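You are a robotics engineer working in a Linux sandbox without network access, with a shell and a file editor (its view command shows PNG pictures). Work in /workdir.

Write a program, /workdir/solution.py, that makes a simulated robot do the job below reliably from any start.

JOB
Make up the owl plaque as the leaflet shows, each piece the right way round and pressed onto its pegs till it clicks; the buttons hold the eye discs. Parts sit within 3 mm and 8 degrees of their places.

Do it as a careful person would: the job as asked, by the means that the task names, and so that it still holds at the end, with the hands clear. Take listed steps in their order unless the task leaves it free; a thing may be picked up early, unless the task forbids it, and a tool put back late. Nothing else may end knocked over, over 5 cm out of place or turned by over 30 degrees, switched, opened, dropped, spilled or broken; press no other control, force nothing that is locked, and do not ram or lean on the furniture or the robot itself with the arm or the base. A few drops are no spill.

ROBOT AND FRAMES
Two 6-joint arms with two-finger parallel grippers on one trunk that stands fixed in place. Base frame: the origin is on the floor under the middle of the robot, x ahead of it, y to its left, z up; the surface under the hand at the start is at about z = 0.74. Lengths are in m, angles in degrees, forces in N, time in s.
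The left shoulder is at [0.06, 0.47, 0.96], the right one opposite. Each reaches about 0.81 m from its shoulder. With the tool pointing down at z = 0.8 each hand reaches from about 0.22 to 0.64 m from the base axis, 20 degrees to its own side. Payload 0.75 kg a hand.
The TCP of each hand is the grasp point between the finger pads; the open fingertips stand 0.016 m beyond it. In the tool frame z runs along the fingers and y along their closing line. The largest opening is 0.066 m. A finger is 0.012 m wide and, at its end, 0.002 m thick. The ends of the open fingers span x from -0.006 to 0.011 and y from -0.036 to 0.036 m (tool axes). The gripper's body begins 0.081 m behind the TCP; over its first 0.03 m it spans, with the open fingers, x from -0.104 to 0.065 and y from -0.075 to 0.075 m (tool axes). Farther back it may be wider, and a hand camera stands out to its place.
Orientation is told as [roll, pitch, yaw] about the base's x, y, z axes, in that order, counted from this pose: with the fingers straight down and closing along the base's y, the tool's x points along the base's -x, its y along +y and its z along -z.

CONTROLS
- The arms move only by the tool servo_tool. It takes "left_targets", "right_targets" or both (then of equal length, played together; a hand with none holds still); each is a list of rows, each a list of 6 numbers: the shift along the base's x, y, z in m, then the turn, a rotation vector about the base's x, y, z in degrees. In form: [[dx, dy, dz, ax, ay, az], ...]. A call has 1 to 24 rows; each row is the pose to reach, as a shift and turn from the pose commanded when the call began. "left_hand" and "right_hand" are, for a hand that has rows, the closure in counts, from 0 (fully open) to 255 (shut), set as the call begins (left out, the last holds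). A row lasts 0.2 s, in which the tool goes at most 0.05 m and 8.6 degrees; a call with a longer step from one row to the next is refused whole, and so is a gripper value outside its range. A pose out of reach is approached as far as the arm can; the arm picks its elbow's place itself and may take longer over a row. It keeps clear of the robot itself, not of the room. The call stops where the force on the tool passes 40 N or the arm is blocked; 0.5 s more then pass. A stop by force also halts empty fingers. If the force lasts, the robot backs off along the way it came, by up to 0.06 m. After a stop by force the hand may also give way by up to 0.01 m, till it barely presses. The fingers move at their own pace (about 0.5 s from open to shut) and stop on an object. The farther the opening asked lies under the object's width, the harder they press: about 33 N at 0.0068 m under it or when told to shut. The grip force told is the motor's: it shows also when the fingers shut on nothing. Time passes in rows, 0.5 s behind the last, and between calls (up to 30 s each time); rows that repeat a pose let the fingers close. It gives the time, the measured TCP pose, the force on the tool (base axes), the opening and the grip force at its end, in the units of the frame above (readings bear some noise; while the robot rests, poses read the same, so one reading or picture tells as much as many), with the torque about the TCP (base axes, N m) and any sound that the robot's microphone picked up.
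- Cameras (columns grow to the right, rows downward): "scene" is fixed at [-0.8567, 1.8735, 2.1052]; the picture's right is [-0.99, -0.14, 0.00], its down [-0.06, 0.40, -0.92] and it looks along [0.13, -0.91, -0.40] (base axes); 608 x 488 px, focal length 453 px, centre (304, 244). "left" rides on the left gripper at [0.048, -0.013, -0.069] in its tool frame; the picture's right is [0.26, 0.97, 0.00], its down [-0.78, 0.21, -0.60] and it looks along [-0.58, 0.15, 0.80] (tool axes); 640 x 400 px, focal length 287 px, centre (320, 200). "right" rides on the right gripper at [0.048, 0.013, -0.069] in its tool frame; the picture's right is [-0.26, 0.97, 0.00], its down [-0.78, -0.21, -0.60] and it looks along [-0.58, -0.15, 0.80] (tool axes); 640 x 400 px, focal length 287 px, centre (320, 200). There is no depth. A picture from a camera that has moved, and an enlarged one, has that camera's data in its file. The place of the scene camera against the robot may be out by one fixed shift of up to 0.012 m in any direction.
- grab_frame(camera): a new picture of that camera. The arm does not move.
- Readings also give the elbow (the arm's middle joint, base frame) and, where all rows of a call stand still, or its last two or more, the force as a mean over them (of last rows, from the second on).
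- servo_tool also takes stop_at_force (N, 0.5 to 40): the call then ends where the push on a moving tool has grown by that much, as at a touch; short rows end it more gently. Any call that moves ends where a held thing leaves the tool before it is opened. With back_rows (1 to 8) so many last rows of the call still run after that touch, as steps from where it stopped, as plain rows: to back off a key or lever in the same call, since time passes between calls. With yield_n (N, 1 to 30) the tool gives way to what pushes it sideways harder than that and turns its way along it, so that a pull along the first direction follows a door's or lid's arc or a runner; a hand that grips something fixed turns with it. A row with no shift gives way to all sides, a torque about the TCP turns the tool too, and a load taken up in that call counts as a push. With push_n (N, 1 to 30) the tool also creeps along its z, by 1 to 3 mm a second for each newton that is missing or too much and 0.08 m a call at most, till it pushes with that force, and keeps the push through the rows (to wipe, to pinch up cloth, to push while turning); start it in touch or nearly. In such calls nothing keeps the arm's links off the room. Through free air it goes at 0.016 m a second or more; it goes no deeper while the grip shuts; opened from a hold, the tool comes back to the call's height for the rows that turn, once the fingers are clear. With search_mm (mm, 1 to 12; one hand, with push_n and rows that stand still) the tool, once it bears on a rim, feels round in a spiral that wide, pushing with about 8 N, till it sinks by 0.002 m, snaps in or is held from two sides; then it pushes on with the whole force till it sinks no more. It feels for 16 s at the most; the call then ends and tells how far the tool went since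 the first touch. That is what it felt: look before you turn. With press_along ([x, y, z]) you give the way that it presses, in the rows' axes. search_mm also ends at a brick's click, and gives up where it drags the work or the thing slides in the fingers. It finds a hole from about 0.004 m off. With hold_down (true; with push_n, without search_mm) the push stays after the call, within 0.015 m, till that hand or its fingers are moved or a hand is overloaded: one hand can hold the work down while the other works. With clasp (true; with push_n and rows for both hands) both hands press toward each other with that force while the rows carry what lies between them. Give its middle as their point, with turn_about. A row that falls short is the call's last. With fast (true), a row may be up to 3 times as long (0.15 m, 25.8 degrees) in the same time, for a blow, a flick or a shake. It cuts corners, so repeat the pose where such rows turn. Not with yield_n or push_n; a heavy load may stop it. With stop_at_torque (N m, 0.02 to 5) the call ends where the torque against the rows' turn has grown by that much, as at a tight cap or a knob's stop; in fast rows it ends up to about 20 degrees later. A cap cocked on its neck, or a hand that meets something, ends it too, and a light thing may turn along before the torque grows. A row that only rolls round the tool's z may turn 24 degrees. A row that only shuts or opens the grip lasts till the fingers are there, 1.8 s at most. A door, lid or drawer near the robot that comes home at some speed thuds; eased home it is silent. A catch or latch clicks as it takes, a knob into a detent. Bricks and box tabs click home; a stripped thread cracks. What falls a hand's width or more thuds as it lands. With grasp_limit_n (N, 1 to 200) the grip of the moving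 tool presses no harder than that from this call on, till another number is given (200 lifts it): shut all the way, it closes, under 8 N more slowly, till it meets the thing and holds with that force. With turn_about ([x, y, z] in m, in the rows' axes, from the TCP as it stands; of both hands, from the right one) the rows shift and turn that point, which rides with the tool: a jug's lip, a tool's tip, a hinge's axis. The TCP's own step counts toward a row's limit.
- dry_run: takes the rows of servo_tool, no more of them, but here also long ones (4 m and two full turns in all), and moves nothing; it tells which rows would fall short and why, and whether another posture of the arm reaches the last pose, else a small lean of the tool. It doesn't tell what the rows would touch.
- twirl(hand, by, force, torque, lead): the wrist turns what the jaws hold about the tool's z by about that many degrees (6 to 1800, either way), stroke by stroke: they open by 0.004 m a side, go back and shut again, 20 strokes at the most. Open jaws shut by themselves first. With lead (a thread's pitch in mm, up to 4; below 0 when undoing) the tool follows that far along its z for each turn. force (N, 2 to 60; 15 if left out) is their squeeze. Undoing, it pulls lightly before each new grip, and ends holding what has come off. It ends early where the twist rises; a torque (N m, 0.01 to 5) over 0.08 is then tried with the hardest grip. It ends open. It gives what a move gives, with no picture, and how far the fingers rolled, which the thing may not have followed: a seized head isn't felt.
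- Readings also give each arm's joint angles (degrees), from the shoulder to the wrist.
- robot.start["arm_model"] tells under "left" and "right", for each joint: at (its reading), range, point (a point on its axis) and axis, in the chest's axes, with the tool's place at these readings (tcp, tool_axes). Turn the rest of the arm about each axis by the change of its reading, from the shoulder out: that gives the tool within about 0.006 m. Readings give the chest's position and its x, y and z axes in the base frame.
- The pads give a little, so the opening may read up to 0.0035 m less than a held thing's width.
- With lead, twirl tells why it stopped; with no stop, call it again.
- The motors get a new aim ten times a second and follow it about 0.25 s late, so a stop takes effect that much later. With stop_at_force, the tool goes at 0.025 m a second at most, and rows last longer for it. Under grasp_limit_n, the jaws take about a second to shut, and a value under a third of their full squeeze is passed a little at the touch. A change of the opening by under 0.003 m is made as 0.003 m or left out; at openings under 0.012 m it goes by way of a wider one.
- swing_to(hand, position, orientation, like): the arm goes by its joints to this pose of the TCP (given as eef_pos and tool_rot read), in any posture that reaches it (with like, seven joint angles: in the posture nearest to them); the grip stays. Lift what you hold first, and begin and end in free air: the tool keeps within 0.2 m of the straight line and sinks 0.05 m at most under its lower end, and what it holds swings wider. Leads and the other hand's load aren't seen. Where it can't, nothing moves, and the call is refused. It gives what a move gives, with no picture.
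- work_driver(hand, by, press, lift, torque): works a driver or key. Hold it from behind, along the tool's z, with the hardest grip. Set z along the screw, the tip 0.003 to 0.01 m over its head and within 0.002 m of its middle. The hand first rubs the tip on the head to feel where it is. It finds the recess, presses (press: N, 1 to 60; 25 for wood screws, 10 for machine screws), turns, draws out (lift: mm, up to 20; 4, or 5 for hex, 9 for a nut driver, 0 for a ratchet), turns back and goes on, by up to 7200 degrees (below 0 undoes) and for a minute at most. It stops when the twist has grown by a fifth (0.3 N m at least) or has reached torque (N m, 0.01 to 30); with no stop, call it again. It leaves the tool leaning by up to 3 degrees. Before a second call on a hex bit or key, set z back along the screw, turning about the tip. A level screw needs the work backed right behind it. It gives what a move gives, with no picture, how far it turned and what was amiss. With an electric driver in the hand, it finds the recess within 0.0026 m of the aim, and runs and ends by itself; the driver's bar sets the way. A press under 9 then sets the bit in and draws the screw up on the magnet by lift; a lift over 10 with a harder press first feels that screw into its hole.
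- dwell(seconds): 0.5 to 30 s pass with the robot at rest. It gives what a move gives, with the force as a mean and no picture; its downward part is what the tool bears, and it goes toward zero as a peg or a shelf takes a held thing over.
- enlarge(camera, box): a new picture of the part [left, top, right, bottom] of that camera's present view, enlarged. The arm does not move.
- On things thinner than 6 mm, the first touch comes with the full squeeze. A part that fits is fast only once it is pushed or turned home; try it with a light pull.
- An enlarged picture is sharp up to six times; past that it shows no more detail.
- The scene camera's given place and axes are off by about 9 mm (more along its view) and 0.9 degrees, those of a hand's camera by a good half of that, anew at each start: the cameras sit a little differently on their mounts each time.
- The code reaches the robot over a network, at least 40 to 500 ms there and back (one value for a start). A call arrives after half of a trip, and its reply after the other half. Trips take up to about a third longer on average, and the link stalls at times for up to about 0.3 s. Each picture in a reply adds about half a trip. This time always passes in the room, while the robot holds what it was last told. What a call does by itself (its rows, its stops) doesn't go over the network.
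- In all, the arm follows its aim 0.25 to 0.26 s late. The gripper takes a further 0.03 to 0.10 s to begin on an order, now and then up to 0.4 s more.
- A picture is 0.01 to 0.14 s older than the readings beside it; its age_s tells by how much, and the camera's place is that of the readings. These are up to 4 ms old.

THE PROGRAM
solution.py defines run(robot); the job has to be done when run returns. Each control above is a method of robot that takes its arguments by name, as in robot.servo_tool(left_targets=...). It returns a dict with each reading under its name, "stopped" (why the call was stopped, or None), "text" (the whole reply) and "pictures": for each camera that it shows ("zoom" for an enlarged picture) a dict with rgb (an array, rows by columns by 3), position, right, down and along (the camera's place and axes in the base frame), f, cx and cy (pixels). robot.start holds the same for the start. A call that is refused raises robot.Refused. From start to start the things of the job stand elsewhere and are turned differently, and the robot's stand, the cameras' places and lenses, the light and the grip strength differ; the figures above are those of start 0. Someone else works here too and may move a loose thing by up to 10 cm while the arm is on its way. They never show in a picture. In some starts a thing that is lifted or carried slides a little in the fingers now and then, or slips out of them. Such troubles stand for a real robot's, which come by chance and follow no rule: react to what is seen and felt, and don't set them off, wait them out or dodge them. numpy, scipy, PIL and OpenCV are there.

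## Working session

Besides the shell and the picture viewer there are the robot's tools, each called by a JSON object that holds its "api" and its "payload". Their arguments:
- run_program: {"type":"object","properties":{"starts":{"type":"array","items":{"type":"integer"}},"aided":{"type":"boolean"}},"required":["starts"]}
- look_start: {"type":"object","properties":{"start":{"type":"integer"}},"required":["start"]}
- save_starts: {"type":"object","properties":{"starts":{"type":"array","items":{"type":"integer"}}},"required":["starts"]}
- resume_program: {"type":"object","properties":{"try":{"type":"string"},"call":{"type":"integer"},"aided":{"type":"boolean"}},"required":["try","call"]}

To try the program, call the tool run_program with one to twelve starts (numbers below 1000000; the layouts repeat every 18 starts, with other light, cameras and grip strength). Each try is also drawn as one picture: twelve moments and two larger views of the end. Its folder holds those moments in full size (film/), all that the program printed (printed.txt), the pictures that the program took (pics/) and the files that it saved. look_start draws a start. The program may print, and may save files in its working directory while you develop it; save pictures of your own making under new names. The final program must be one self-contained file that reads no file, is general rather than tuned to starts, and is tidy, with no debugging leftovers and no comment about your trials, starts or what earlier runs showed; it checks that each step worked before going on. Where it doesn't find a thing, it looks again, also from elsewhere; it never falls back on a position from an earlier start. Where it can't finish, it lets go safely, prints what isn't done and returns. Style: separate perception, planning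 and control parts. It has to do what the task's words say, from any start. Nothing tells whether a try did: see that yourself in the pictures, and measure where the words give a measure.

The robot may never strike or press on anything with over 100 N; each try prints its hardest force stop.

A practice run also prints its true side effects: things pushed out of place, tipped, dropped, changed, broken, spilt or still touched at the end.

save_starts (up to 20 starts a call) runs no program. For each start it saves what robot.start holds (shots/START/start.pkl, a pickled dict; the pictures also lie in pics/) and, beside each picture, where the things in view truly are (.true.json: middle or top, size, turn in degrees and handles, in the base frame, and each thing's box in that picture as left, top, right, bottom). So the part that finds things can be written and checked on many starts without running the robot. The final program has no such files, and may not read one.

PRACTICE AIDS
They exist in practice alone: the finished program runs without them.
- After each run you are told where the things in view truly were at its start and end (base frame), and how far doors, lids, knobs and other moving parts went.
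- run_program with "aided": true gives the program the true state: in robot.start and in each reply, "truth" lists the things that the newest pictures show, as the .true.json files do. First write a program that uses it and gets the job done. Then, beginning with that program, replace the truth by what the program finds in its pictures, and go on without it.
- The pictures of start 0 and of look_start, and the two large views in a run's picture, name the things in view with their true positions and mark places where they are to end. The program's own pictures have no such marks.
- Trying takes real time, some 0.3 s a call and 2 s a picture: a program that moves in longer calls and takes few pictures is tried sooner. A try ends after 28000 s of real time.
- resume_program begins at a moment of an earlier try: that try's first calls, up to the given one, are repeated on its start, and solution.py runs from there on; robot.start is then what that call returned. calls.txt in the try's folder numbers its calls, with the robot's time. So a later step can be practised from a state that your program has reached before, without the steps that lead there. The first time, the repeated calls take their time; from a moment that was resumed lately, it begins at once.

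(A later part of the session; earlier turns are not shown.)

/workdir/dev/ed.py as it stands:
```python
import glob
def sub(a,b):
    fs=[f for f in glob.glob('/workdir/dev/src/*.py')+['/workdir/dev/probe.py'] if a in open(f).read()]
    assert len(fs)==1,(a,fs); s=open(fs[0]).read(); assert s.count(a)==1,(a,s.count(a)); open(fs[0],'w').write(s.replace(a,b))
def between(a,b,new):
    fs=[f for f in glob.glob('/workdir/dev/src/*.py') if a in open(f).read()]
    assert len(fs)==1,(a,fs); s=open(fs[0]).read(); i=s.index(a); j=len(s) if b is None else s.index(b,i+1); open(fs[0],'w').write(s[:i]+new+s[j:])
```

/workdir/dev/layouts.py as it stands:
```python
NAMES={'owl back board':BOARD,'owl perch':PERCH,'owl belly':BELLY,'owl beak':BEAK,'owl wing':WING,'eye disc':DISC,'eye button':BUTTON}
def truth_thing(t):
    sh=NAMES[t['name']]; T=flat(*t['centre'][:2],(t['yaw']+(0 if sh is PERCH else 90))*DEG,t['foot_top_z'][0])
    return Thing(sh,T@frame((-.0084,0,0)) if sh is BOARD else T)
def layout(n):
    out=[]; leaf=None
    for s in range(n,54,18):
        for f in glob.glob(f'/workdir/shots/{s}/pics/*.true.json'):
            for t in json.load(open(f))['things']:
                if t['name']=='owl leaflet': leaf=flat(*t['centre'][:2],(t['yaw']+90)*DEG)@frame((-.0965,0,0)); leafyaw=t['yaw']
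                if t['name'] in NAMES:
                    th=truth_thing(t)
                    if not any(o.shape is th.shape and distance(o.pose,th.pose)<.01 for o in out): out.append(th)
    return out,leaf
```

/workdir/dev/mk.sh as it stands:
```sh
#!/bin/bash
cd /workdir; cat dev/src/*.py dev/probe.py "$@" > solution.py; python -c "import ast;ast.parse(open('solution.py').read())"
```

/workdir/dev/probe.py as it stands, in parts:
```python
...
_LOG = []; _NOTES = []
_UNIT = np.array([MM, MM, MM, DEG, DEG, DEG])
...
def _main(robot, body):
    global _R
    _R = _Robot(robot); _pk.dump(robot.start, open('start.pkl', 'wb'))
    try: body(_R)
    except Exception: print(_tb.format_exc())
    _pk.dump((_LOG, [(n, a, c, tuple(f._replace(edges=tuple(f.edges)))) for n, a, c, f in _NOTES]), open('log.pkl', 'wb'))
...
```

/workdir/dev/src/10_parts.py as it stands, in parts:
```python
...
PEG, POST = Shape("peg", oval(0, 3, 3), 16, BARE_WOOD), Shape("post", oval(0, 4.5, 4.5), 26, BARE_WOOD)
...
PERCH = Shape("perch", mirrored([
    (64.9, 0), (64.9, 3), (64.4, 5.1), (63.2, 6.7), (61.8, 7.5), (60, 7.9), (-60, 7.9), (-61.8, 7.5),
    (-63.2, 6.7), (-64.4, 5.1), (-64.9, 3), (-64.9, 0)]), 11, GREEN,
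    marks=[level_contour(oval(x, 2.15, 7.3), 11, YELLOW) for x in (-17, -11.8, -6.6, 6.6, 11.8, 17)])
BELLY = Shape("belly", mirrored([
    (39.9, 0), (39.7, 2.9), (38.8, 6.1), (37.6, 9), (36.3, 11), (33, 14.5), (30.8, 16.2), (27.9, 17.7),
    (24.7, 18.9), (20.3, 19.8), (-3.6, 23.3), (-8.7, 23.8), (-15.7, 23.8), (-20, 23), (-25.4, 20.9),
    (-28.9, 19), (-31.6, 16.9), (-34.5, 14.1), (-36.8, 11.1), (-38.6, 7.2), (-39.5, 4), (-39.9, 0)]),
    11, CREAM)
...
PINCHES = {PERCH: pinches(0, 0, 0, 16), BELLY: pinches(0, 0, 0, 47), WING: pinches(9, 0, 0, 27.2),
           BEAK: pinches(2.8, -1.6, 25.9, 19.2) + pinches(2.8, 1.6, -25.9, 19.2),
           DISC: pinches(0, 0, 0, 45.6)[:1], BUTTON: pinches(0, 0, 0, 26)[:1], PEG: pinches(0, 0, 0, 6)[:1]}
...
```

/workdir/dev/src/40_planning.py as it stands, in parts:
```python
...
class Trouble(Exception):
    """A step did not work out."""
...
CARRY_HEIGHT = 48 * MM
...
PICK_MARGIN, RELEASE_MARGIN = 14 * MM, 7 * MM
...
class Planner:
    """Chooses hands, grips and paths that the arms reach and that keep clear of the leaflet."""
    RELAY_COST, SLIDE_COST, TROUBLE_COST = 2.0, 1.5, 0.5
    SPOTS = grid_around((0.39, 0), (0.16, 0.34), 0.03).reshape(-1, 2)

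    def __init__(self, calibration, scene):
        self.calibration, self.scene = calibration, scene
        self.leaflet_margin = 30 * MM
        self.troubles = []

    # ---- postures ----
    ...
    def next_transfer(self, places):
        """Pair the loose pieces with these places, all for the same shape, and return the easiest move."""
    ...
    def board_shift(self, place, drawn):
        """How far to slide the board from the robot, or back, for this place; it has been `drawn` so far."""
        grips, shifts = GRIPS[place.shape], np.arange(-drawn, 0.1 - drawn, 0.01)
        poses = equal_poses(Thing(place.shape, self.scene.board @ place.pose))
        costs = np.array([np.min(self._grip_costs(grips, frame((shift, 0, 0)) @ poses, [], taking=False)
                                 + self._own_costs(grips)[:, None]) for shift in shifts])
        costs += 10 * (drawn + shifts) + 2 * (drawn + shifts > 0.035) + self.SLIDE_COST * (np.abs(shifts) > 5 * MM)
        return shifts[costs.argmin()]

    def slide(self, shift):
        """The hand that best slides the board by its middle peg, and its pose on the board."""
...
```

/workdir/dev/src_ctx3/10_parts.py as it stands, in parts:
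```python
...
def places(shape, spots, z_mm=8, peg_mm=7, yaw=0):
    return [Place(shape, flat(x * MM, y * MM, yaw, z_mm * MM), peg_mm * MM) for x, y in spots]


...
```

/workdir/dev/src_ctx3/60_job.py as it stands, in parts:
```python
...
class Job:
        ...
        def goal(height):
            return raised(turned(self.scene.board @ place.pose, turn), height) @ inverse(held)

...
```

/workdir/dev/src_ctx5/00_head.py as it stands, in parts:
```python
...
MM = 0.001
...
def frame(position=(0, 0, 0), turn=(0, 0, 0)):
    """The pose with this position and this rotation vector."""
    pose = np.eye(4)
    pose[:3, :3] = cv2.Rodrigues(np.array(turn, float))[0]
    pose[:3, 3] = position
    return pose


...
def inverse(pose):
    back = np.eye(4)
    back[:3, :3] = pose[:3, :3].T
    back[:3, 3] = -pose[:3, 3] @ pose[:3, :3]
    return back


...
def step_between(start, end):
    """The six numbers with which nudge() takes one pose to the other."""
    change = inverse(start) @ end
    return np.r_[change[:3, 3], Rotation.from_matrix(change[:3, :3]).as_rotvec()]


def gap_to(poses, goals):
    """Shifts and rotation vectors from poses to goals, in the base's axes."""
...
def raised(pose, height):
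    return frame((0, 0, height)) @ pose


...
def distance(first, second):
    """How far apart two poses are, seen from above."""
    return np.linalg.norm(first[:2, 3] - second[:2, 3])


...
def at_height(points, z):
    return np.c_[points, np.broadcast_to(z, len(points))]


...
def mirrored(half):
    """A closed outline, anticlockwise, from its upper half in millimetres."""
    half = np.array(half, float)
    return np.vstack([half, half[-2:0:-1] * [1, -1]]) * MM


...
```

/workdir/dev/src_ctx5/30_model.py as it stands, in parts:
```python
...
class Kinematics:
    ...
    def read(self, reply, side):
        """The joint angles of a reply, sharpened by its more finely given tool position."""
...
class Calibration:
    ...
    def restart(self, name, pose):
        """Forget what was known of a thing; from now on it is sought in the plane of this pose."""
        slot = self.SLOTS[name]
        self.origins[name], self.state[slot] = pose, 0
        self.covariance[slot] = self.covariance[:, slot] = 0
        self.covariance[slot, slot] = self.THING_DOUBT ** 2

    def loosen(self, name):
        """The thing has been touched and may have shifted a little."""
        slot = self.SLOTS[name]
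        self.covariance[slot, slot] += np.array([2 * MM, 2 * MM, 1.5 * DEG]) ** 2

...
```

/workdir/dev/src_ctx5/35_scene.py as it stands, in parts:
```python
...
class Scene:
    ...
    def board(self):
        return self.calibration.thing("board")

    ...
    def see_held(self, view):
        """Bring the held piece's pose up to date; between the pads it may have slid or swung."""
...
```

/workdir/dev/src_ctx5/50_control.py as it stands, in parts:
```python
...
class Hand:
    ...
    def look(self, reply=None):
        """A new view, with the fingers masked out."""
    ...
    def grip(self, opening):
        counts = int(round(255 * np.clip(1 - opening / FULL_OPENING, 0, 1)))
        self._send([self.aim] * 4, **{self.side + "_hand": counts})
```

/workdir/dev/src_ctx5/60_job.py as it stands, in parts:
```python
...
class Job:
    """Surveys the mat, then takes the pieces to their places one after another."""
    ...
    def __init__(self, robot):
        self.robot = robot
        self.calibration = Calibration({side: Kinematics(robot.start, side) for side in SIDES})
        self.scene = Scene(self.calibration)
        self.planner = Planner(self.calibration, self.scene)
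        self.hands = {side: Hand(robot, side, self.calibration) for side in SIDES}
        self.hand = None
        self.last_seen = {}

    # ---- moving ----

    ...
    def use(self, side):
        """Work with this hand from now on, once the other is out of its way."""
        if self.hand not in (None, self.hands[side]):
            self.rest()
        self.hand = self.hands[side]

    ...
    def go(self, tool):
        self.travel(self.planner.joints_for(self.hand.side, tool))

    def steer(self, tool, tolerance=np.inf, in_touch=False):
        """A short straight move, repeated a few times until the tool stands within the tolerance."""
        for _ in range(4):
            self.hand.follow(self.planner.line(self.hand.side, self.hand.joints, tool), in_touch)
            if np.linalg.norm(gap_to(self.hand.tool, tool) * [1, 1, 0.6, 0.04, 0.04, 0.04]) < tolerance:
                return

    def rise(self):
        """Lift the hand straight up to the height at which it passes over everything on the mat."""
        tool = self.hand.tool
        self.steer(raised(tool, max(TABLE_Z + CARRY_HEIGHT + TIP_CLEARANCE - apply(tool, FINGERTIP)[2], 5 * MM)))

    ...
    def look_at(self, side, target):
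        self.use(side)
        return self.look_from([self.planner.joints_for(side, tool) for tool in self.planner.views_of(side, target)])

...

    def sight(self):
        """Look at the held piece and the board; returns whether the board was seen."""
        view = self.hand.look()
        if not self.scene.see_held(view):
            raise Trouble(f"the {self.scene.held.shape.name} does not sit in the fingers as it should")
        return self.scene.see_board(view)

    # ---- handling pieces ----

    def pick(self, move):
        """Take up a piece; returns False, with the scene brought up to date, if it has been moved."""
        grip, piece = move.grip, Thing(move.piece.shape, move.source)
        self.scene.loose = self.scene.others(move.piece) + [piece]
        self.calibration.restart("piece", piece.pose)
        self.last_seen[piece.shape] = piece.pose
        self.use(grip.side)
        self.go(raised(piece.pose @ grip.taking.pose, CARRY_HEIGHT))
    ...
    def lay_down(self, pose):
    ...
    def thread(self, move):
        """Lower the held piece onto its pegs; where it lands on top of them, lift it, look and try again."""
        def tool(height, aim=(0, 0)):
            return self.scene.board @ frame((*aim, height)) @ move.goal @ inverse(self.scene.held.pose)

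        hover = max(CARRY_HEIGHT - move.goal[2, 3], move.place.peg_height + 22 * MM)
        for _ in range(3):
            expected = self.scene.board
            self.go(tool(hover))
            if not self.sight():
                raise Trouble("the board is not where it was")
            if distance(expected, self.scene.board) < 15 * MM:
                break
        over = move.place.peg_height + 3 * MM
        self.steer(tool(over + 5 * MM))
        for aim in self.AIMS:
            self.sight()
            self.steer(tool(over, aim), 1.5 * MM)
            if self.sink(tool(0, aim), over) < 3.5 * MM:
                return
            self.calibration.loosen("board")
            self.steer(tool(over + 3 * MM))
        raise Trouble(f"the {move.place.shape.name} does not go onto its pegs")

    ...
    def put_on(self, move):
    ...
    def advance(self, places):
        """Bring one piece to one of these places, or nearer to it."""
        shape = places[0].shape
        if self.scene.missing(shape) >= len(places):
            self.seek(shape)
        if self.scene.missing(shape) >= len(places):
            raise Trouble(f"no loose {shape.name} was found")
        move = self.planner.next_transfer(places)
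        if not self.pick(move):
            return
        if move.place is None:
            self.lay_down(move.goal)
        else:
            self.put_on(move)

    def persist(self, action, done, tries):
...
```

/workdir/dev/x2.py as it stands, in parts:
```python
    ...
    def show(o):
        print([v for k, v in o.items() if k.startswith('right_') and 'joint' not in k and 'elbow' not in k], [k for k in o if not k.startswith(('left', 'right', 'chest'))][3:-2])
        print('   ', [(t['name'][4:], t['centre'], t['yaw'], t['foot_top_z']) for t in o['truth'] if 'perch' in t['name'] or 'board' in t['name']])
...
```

{"api": "run_program", "payload": {"starts": [0]}}

```text
start 0: the program ran to its end; ended at 68 s after 284 calls; force stops 0; side effects: none; picture: runs/027_start0/film.png
truly, at the start (base frame, m): owl back board middle [0.296, 0.022, 0.753], turned -99.0 degrees; eye disc middle [0.454, 0.223, 0.745], turned -84.0 degrees; eye disc middle [0.427, -0.113, 0.745], turned 11.0 degrees; owl belly middle [0.337, 0.201, 0.745], turned -84.0 degrees; owl wing middle [0.443, 0.307, 0.745], turned -127.0 degrees; owl wing middle [0.34, -0.178, 0.745], turned 76.0 degrees; eye button middle [0.428, -0.336, 0.745], turned -80.0 degrees; eye button middle [0.326, -0.109, 0.745], turned 138.0 degrees; owl leaflet middle [0.622, 0.053, 0.873], turned -89.0 degrees
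truly, at the end (base frame, m): owl back board middle [0.296, 0.022, 0.753], turned -99.0 degrees; eye disc middle [0.454, 0.223, 0.745], turned -84.0 degrees; eye disc middle [0.427, -0.113, 0.745], turned 11.0 degrees; owl perch middle [0.246, -0.194, 0.745], turned -82.0 degrees; owl belly middle [0.337, 0.201, 0.745], turned -84.0 degrees; owl wing middle [0.443, 0.307, 0.745], turned -127.0 degrees; owl wing middle [0.34, -0.178, 0.745], turned 76.0 degrees; eye button middle [0.428, -0.336, 0.745], turned -80.0 degrees; owl leaflet middle [0.622, 0.053, 0.873], turned -89.0 degrees
0 59.6 62.0 62.0 62.0 52.0 27.2
15 60.6 63.0 63.0 63.0 51.0 27.7
30 56.8 60.1 60.1 60.1 52.0 27.7
45 61.0 61.0 61.5 61.5 61.5 27.7
60 69.1 69.6 70.1 70.1 70.1 27.7
75 72.5 73.0 73.4 73.4 73.0 27.7
90 72.5 72.5 72.5 72.5 72.5 27.7
105 73.9 73.9 74.9 74.9 74.9 40.6
120 70.1 70.6 72.5 72.5 72.5 59.1
135 62.5 62.5 85.8 90.6 90.6 73.9
150 50.1 50.1 98.2 103.9 103.9 83.4
165 38.7 38.7 105.3 111.5 111.5 86.8
180 23.9 35.8 104.9 112.0 112.0 83.4
-15 54.4 56.3 56.3 56.3 48.7 27.7
-30 50.6 50.6 50.6 48.2 48.7 27.7
-45 61.0 61.0 61.5 61.5 61.0 27.7
-60 69.6 69.6 69.6 69.6 69.1 27.7
-75 73.9 73.4 73.4 73.4 73.0 27.7
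-90 72.5 72.5 72.5 72.5 72.5 27.7
-105 73.4 73.9 74.9 74.9 74.9 40.6
-120 70.1 70.6 73.0 73.0 73.0 58.7
-135 166.3! 166.3! 164.4! 160.1! 152.0 133.9!
-150 nan! nan! nan! nan! nan! nan!
-165 nan! nan! nan! nan! nan! nan!
-180 nan! nan! nan! nan! nan! nan!
```

```bash
cd /workdir; tail -18 /tmp/bash_jobs.1000/00a840ea3683/stdout; cat > /tmp/e2.py <<'E'
exec(open('/workdir/dev/ed.py').read())
between('''GRIPPER_BODY = np.array(''','''

def finger_hulls''','''# The gripper's body in three cuts: the camera on its +x side, the fingers' rail, and the tail behind them.
GRIPPER_BODY = np.vstack([
    at_height(np.vstack([outline, (outline + np.roll(outline, 1, axis=0)) / 2]), z)
    for tail, z in ((-25, -0.078), (-112, -0.1), (-112, -0.2))
    for outline in [mirrored([(63, 0), (63, 20), (16, 74), (-16, 74), (tail, 16), (tail, 0)])]])
''')
E
python /tmp/e2.py; timeout 500 python /tmp/t11.py
```

```text
0 SLIDEl6(room 34) erch:r1.4/-8 SLIDEl-6(room 42) elly:l0.6/8 wing:r0.1/0 wing:l0.3/0 disc:r0.0/0 disc:l0.1/0 tton:r0.0/0 tton:r0.7/8 5.3s
1 erch:r2.4/8>(0.32,0.02) erch:l0.1/0 elly:r2.5/8>(0.32,0.02) elly:l0.0/0 beak:l1.1/0 wing:l0.0/0 wing:r2.1/0>(0.29,0.02) wing:l0.0/0 disc:l0.0/0 disc:l0.9/16 tton:l0.4/8 tton:r2.6/8>(0.29,0.02) tton:l0.0/0 18.8s
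2 erch:r0.4/8 elly:l0.5/8 beak:l0.1/0 wing:r0.1/0 wing:l1.1/0 disc:l0.0/0 disc:r0.1/0 tton:r2.0/24 tton:r2.2/24 19.4s
3 erch:r0.0/0 elly:l0.1/0 beak:l0.9/-8 wing:r0.1/0 wing:l0.1/0 disc:l0.4/8 disc:r0.7/8 tton:r0.9/16 tton:r2.5/24 17.3s
4 erch:r2.5/-24 elly:l0.1/0 beak:l0.3/-8 wing:l0.1/0 wing:r0.5/8 disc:r2.2/24 disc:r2.6/0>(0.26,-0.04) disc:l0.5/8 tton:r1.0/16 tton:r2.3/0>(0.29,-0.04) tton:l0.3/-8 34.0s
5 SLIDEl1(room 50) erch:r1.9/0 elly:l0.1/0 beak:l0.6/0 wing:r0.2/0 wing:l0.3/-8 disc:l0.0/0 disc:r0.6/8 tton:r0.5/8 tton:r2.0/24 7.2s
6 erch:r0.0/0 elly:l2.1/0>(0.29,-0.01) elly:r0.0/0 beak:l2.5/0>(0.29,0.02) beak:r0.4/-8 wing:r0.0/0 wing:l2.4/0>(0.26,-0.01) wing:r0.4/8 disc:r0.8/8 disc:l4.6/16>(0.26,0.02) disc:r1.6/16 tton:r0.8/8 tton:r1.5/16 29.6s
7 erch:r0.7/8 elly:l2.3/0>(0.26,0.05) elly:r0.2/0 beak:l3.1/16>(0.29,0.02) beak:r0.1/0 wing:r0.1/0 wing:l0.8/8 disc:r0.0/0 disc:l2.0/24 tton:r0.0/0 tton:r0.3/-8 20.0s
8 erch:r0.1/0 elly:l2.3/24 beak:l2.4/24 wing:r0.1/0 wing:l0.6/8 disc:r0.9/16 disc:r2.2/24 tton:r0.8/16 tton:r2.0/24 40.2s
9 SLIDEl3(room 4) erch:r1.1/0 elly:l0.1/0 beak:l0.4/8 wing:r0.1/0 wing:l0.1/0 disc:r0.3/-8 disc:l0.4/8 tton:r0.4/8 tton:l2.5/24 15.7s
10 erch:r0.0/0 elly:r0.4/-8 wing:r0.1/0 wing:l5.7/0R11>(0.26,0.02) wing:r0.0/0 disc:r0.0/0 disc:l2.3/-8>(0.32,-0.01) disc:r0.0/0 tton:r0.0/0 tton:r0.0/0 19.5s
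11 erch:r5.1/0>(0.29,-0.10) erch:l3.1/24 elly:l3.1/0>(0.29,0.08) elly:r1.0/16 beak:l1.4/16 wing:r0.2/0 wing:l1.3/16 disc:r0.1/0 disc:r0.3/8 tton:r0.0/0 tton:r2.1/24 27.4s
12 SLIDEr3(room 31) erch:r0.1/0 elly:l2.1/0>(0.29,0.02) elly:r0.1/0 beak:l3.4/-16>(0.29,-0.01) beak:r0.0/0 wing:r0.0/0 wing:l2.1/0>(0.29,-0.01) wing:r0.0/0 disc:r0.0/0 disc:l2.2/24 tton:r0.0/0 tton:r1.2/16 24.7s
13 erch:r1.1/-8 elly:r0.9/-8 beak:l2.1/0>(0.26,-0.01) beak:r0.0/0 wing:r0.1/0 wing:l2.0/0>(0.29,0.02) wing:r0.0/0 disc:r0.0/0 disc:l1.7/16 tton:r0.0/0 10.2s
14 erch:r0.4/8 elly:l1.3/0 beak:l0.3/8 wing:l0.1/0 wing:r6.8/24R5>(0.35,-0.34) wing:r0.6/8 disc:l0.3/-8 disc:r2.1/24 tton:r2.1/24 tton:r2.3/0>(0.29,-0.04) tton:l0.3/-8 34.9s
15 SLIDEr8(room 50) erch:r3.1/0R18 SLIDEr-8(room 50) elly:r1.2/16 beak:l5.6/24>(0.32,-0.01) beak:r0.0/0 wing:r0.4/-8 wing:r1.1/-16 disc:r0.0/0 disc:l2.1/0>(0.29,0.02) disc:r0.1/0 tton:r0.0/0 tton:r0.0/0 11.3s
16 erch:r5.4/8R18 elly:r1.9/24 beak:l1.8/16 wing:r0.0/0 wing:l3.0/8 disc:r0.0/0 disc:l0.4/8 tton:r0.1/0 tton:r0.2/0 10.3s
17 SLIDEl2(room 50) erch:r0.5/-8 elly:l0.1/0 beak:l0.1/0 wing:l0.1/0 wing:r2.0/8R5 disc:l0.8/16 disc:r0.8/8 tton:r0.6/8 8.1s
0 SLIDEl7(room 35) erch:r2.0/-8R9 SLIDEl-7(room 42) elly:l0.0/0 wing:l0.0/0 wing:r0.1/0 disc:l0.0/0 disc:r0.0/0 tton:r0.0/0 tton:r0.7/8 4.1s
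1 erch:r2.2/0>(0.26,0.02) erch:l0.0/0 elly:r4.3/24>(0.23,-0.04) elly:l0.1/0 beak:l0.4/0 wing:l0.0/0 wing:r2.1/0>(0.29,-0.01) wing:l0.0/0 disc:l0.0/0 disc:l0.6/8 tton:l0.3/-8 tton:r2.3/8>(0.26,-0.01) tton:l0.0/0 13.1s
2 erch:r0.4/8 elly:l0.7/8 beak:l0.1/0 wing:r0.1/0 wing:l1.3/0 disc:l0.0/0 disc:r0.2/0 tton:r2.3/24 tton:r2.4/24 13.7s
3 erch:r0.0/0 elly:l0.1/0 beak:l0.6/8 wing:r0.1/0 wing:l0.1/0 disc:l0.3/-8 disc:r0.6/8 tton:r0.8/8 tton:r2.4/24 9.1s
4 erch:r2.1/-16 elly:l0.1/0 beak:l0.3/-8 wing:l0.1/0 wing:r0.5/8 disc:r2.1/24 disc:r2.4/0>(0.26,-0.04) disc:l0.4/-8 tton:r1.0/16 tton:r2.3/0>(0.29,-0.04) tton:l0.3/-8 18.1s
5 SLIDEl5(room 41) erch:r0.1/0 SLIDEl-5(room 50) elly:l0.1/0 beak:l0.6/-8 wing:r0.0/0 wing:l0.1/0 disc:l0.0/0 disc:r0.6/-8 tton:r0.4/8 tton:r2.0/24 6.8s
6 erch:r0.0/0 elly:l2.1/0>(0.26,0.02) elly:r0.0/0 beak:l2.5/0>(0.29,0.02) beak:r0.4/-8 wing:r0.0/0 wing:l2.4/0>(0.29,0.02) wing:r0.4/-8 disc:r1.6/16 disc:l3.7/16>(0.26,-0.01) disc:r0.8/8 tton:r0.7/-8 tton:r1.5/16 22.7s
7 erch:r0.0/0 elly:l2.3/0>(0.26,0.05) elly:r0.3/0 beak:l2.8/8>(0.26,0.02) beak:r0.0/0 wing:r0.1/0 wing:l0.5/8 disc:r0.0/0 disc:l1.7/16 tton:r0.0/0 tton:r0.3/-8 8.5s
8 erch:r0.1/0 elly:l2.1/16 beak:l2.3/24 wing:r0.1/0 wing:l0.6/8 disc:r0.9/16 disc:r2.1/24 tton:r0.8/16 tton:r2.0/24 22.3s
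9 SLIDEl3(room 4) erch:r0.0/0 elly:l0.1/0 beak:l0.4/8 wing:r0.1/0 wing:l0.1/0 disc:r0.3/-8 disc:l0.5/8 tton:r0.4/-8 tton:l2.6/24 8.5s
10 erch:r0.0/0 elly:r0.4/8 wing:r0.1/0 wing:l5.7/0R11>(0.26,-0.01) wing:r0.0/0 disc:r0.0/0 disc:l2.3/-8>(0.29,-0.01) disc:r0.1/0 tton:r0.0/0 tton:r0.0/0 13.0s
11 erch:r4.9/0>(0.29,-0.10) erch:l2.9/24 elly:l3.2/0>(0.29,0.08) elly:r1.1/16 beak:l1.3/16 wing:r0.3/8 wing:l1.2/16 disc:r0.0/0 disc:r0.4/-8 tton:r0.0/0 tton:r2.2/24 14.4s
12 erch:r0.4/8 elly:l2.1/0>(0.26,0.02) elly:r0.0/0 beak:l3.5/-16>(0.26,-0.01) beak:r0.0/0 wing:r0.0/0 wing:l1.6/8 disc:r0.0/0 disc:l1.9/24 tton:r0.0/0 tton:r1.2/16 8.0s
13 erch:r1.1/8 elly:r1.0/-8 beak:l2.1/0>(0.26,-0.01) beak:r0.0/0 wing:r0.1/0 wing:l2.0/0>(0.29,0.02) wing:r0.0/0 disc:r0.0/0 disc:l1.8/16 tton:r0.0/0 7.4s
14 erch:r0.4/8 elly:l0.7/8 beak:l0.3/8 wing:l0.6/8 wing:r6.5/16R11>(0.26,-0.01) wing:l0.0/0 disc:l0.3/-8 disc:r2.2/24 tton:r2.1/24 tton:r2.3/0>(0.29,-0.04) tton:l0.3/-8 24.7s
15 SLIDEr7(room 50) erch:r2.8/0R9 SLIDEr-7(room 50) elly:r1.2/16 beak:l5.3/24>(0.26,-0.01) beak:r0.0/0 wing:r0.2/0 wing:r0.4/-8 disc:r0.0/0 disc:l2.0/0>(0.26,-0.01) disc:r0.0/0 tton:r0.0/0 tton:r0.0/0 9.1s
16 erch:r4.9/8R18 elly:r1.8/24 beak:l1.8/16 wing:r0.0/0 wing:l2.5/0>(0.26,0.05) wing:r0.4/8 disc:r0.0/0 disc:l0.4/-8 tton:r0.0/0 tton:r0.1/0 6.6s
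17 erch:r2.2/-8 elly:l0.1/0 beak:l0.0/0 wing:l0.1/0 wing:r1.0/16 disc:l0.2/0 disc:r0.5/-8 tton:r0.4/8 7.6s
```

```bash
cd /workdir; cat > /tmp/e3.py <<'E'
exec(open('/workdir/dev/ed.py').read())
sub('''        costs += 10 * (drawn + shifts) + 2 * (drawn + shifts > 0.035) + self.SLIDE_COST * (np.abs(shifts) > 5 * MM)
''','''        costs += 5 * (drawn + shifts) + self.SLIDE_COST * (1.0 * (np.abs(shifts) > 5 * MM) + (drawn + shifts > 0.035))
''')
sub("RELAY_COST, SLIDE_COST, TROUBLE_COST = 2.0, 1.5, 0.5","RELAY_COST, SLIDE_COST, TROUBLE_COST = 2.0, 0.7, 0.5")
sub('''        self.last_seen = {}
''','''        self.last_seen = {}
        self.board_drawn = 0
''')
sub('''    # ---- handling pieces ----
''','''    def hover(self, tool_from):
        """Go to a pose that hangs on the board's, and see the board; from higher up if it does not show."""
        for _ in range(3):
            expected = self.scene.board
            for height in 0, 0.05, 0.1:
                self.go(raised(tool_from(), height))
                if self.sight():
                    break
            else:
                raise Trouble("the board is not where it was")
            if distance(expected, self.scene.board) < 15 * MM:
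                break
        if height > 0:
            self.go(tool_from())

    # ---- handling things ----

    def slide_board(self, shift):
        """Pinch the board's middle peg and slide the board away from the robot, or back."""
        side, pinching = self.planner.slide(shift)
        self.use(side)
        self.hand.grip(PINCHES[PEG][0].width + PICK_MARGIN)
        self.hover(lambda: raised(self.scene.board @ pinching, CARRY_HEIGHT))
        self.steer(raised(self.scene.board @ pinching, 14 * MM), 2 * MM)
        self.sight()
        self.steer(self.scene.board @ pinching, 1.2 * MM)
        self.hand.grip(0)
        if not 2 * MM < self.hand.opening < 8 * MM:
            raise Trouble("the fingers missed the board's peg")
        before = self.scene.board
        self.steer(frame((shift, 0, 0)) @ self.hand.tool, in_touch=True)
        self.calibration.restart("board", frame((shift, 0, 0)) @ before)
        self.board_drawn += shift
        self.hand.grip(self.hand.opening + PICK_MARGIN)
        self.rise()
        self.look_at(side, self.scene.board[:3, 3])
        self.board_drawn += self.scene.board[0, 3] - before[0, 3] - shift
''')
sub('''        """Look at the held piece and the board; returns whether the board was seen."""
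        view = self.hand.look()
        if not self.scene.see_held(view):''','''        """Look at the board and at any piece in the fingers; returns whether the board was seen."""
        view = self.hand.look()
        if self.scene.held and not self.scene.see_held(view):''')
between('''        hover = max(CARRY_HEIGHT''','''        over = move.place''','''        self.hover(lambda: tool(max(CARRY_HEIGHT - move.goal[2, 3], move.place.peg_height + 22 * MM)))
''')
sub('''        move = self.planner.next_transfer(places)
        if not self.pick(move):
            return
        if move.place is None:
            self.lay_down(move.goal)
        else:
            self.put_on(move)
''','''        shift = self.planner.board_shift(places[0], self.board_drawn) if shape in (PERCH, BELLY) else 0
        if abs(shift) > 5 * MM:
            self.slide_board(shift)
        move = self.planner.next_transfer(places)
        try:
            if not self.pick(move):
                return
            if move.place is None:
                self.lay_down(move.goal)
            else:
                self.put_on(move)
        except Trouble:
            self.planner.troubles.append(move.grip)
            raise
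''')
E
python /tmp/e3.py
cat > dev/x9.py <<'E'
# capture-zone experiment
class _Stop(Exception): pass
def _body(robot):
    global _V
    job = Job(robot); rng = np.random.default_rng(1); data = []
    def thread(j, move):
        global _V
        _V = False
        def tool(height, aim=(0, 0)):
            return j.scene.board @ frame((*aim, height)) @ move.goal @ inverse(j.scene.held.pose)
        j.hover(lambda: tool(max(CARRY_HEIGHT - move.goal[2, 3], move.place.peg_height + 22 * MM)))
        over = move.place.peg_height + 3 * MM
        j.steer(tool(over + 5 * MM))
        def rel(): return gap_to(move.goal, inverse(j.scene.board) @ j.hand.tool @ j.scene.held.pose) / _UNIT
        for k in range(22):
            aim = rng.normal(size=2) * 0.6 * MM
            ok = j.sight(); board0 = j.scene.board
            j.steer(tool(over, aim), 1.5 * MM)
            trace = [rel()]
            for h in (8, 6, 4, 2, 0, -2, -4):
                j.steer(tool(h * MM, aim), in_touch=True); trace.append(rel())
                if trace[-1][2] < 3.5: break
            F = np.array(_LOG[-1][2][j.hand.side + '_contact_force'])
            j.calibration.loosen('board'); ok2 = j.sight(); seen = rel()
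            print('PECK', k, 'IN ' if trace[-1][2] < 3.5 else 'OUT', ok, ok2, 'F', F, 'board moved', step_between(board0, j.scene.board)[[0, 1, 5]] / _UNIT[[0, 1, 5]], 'seen', seen)
            print('   ', ' | '.join('%.1f %.1f z%.1f y%.1f' % (t[0], t[1], t[2], t[5]) for t in trace))
            data.append((trace, seen, F))
            j.steer(tool(over + 4 * MM)); j.calibration.loosen('board')
        _pk.dump(data, open('pecks.pkl', 'wb'))
        raise _Stop()
    Job.thread = thread
    try: job.run()
    except _Stop: pass
def run(robot): _main(robot, _body)
E
dev/mk.sh dev/x9.py
```

```text
(no output)
```

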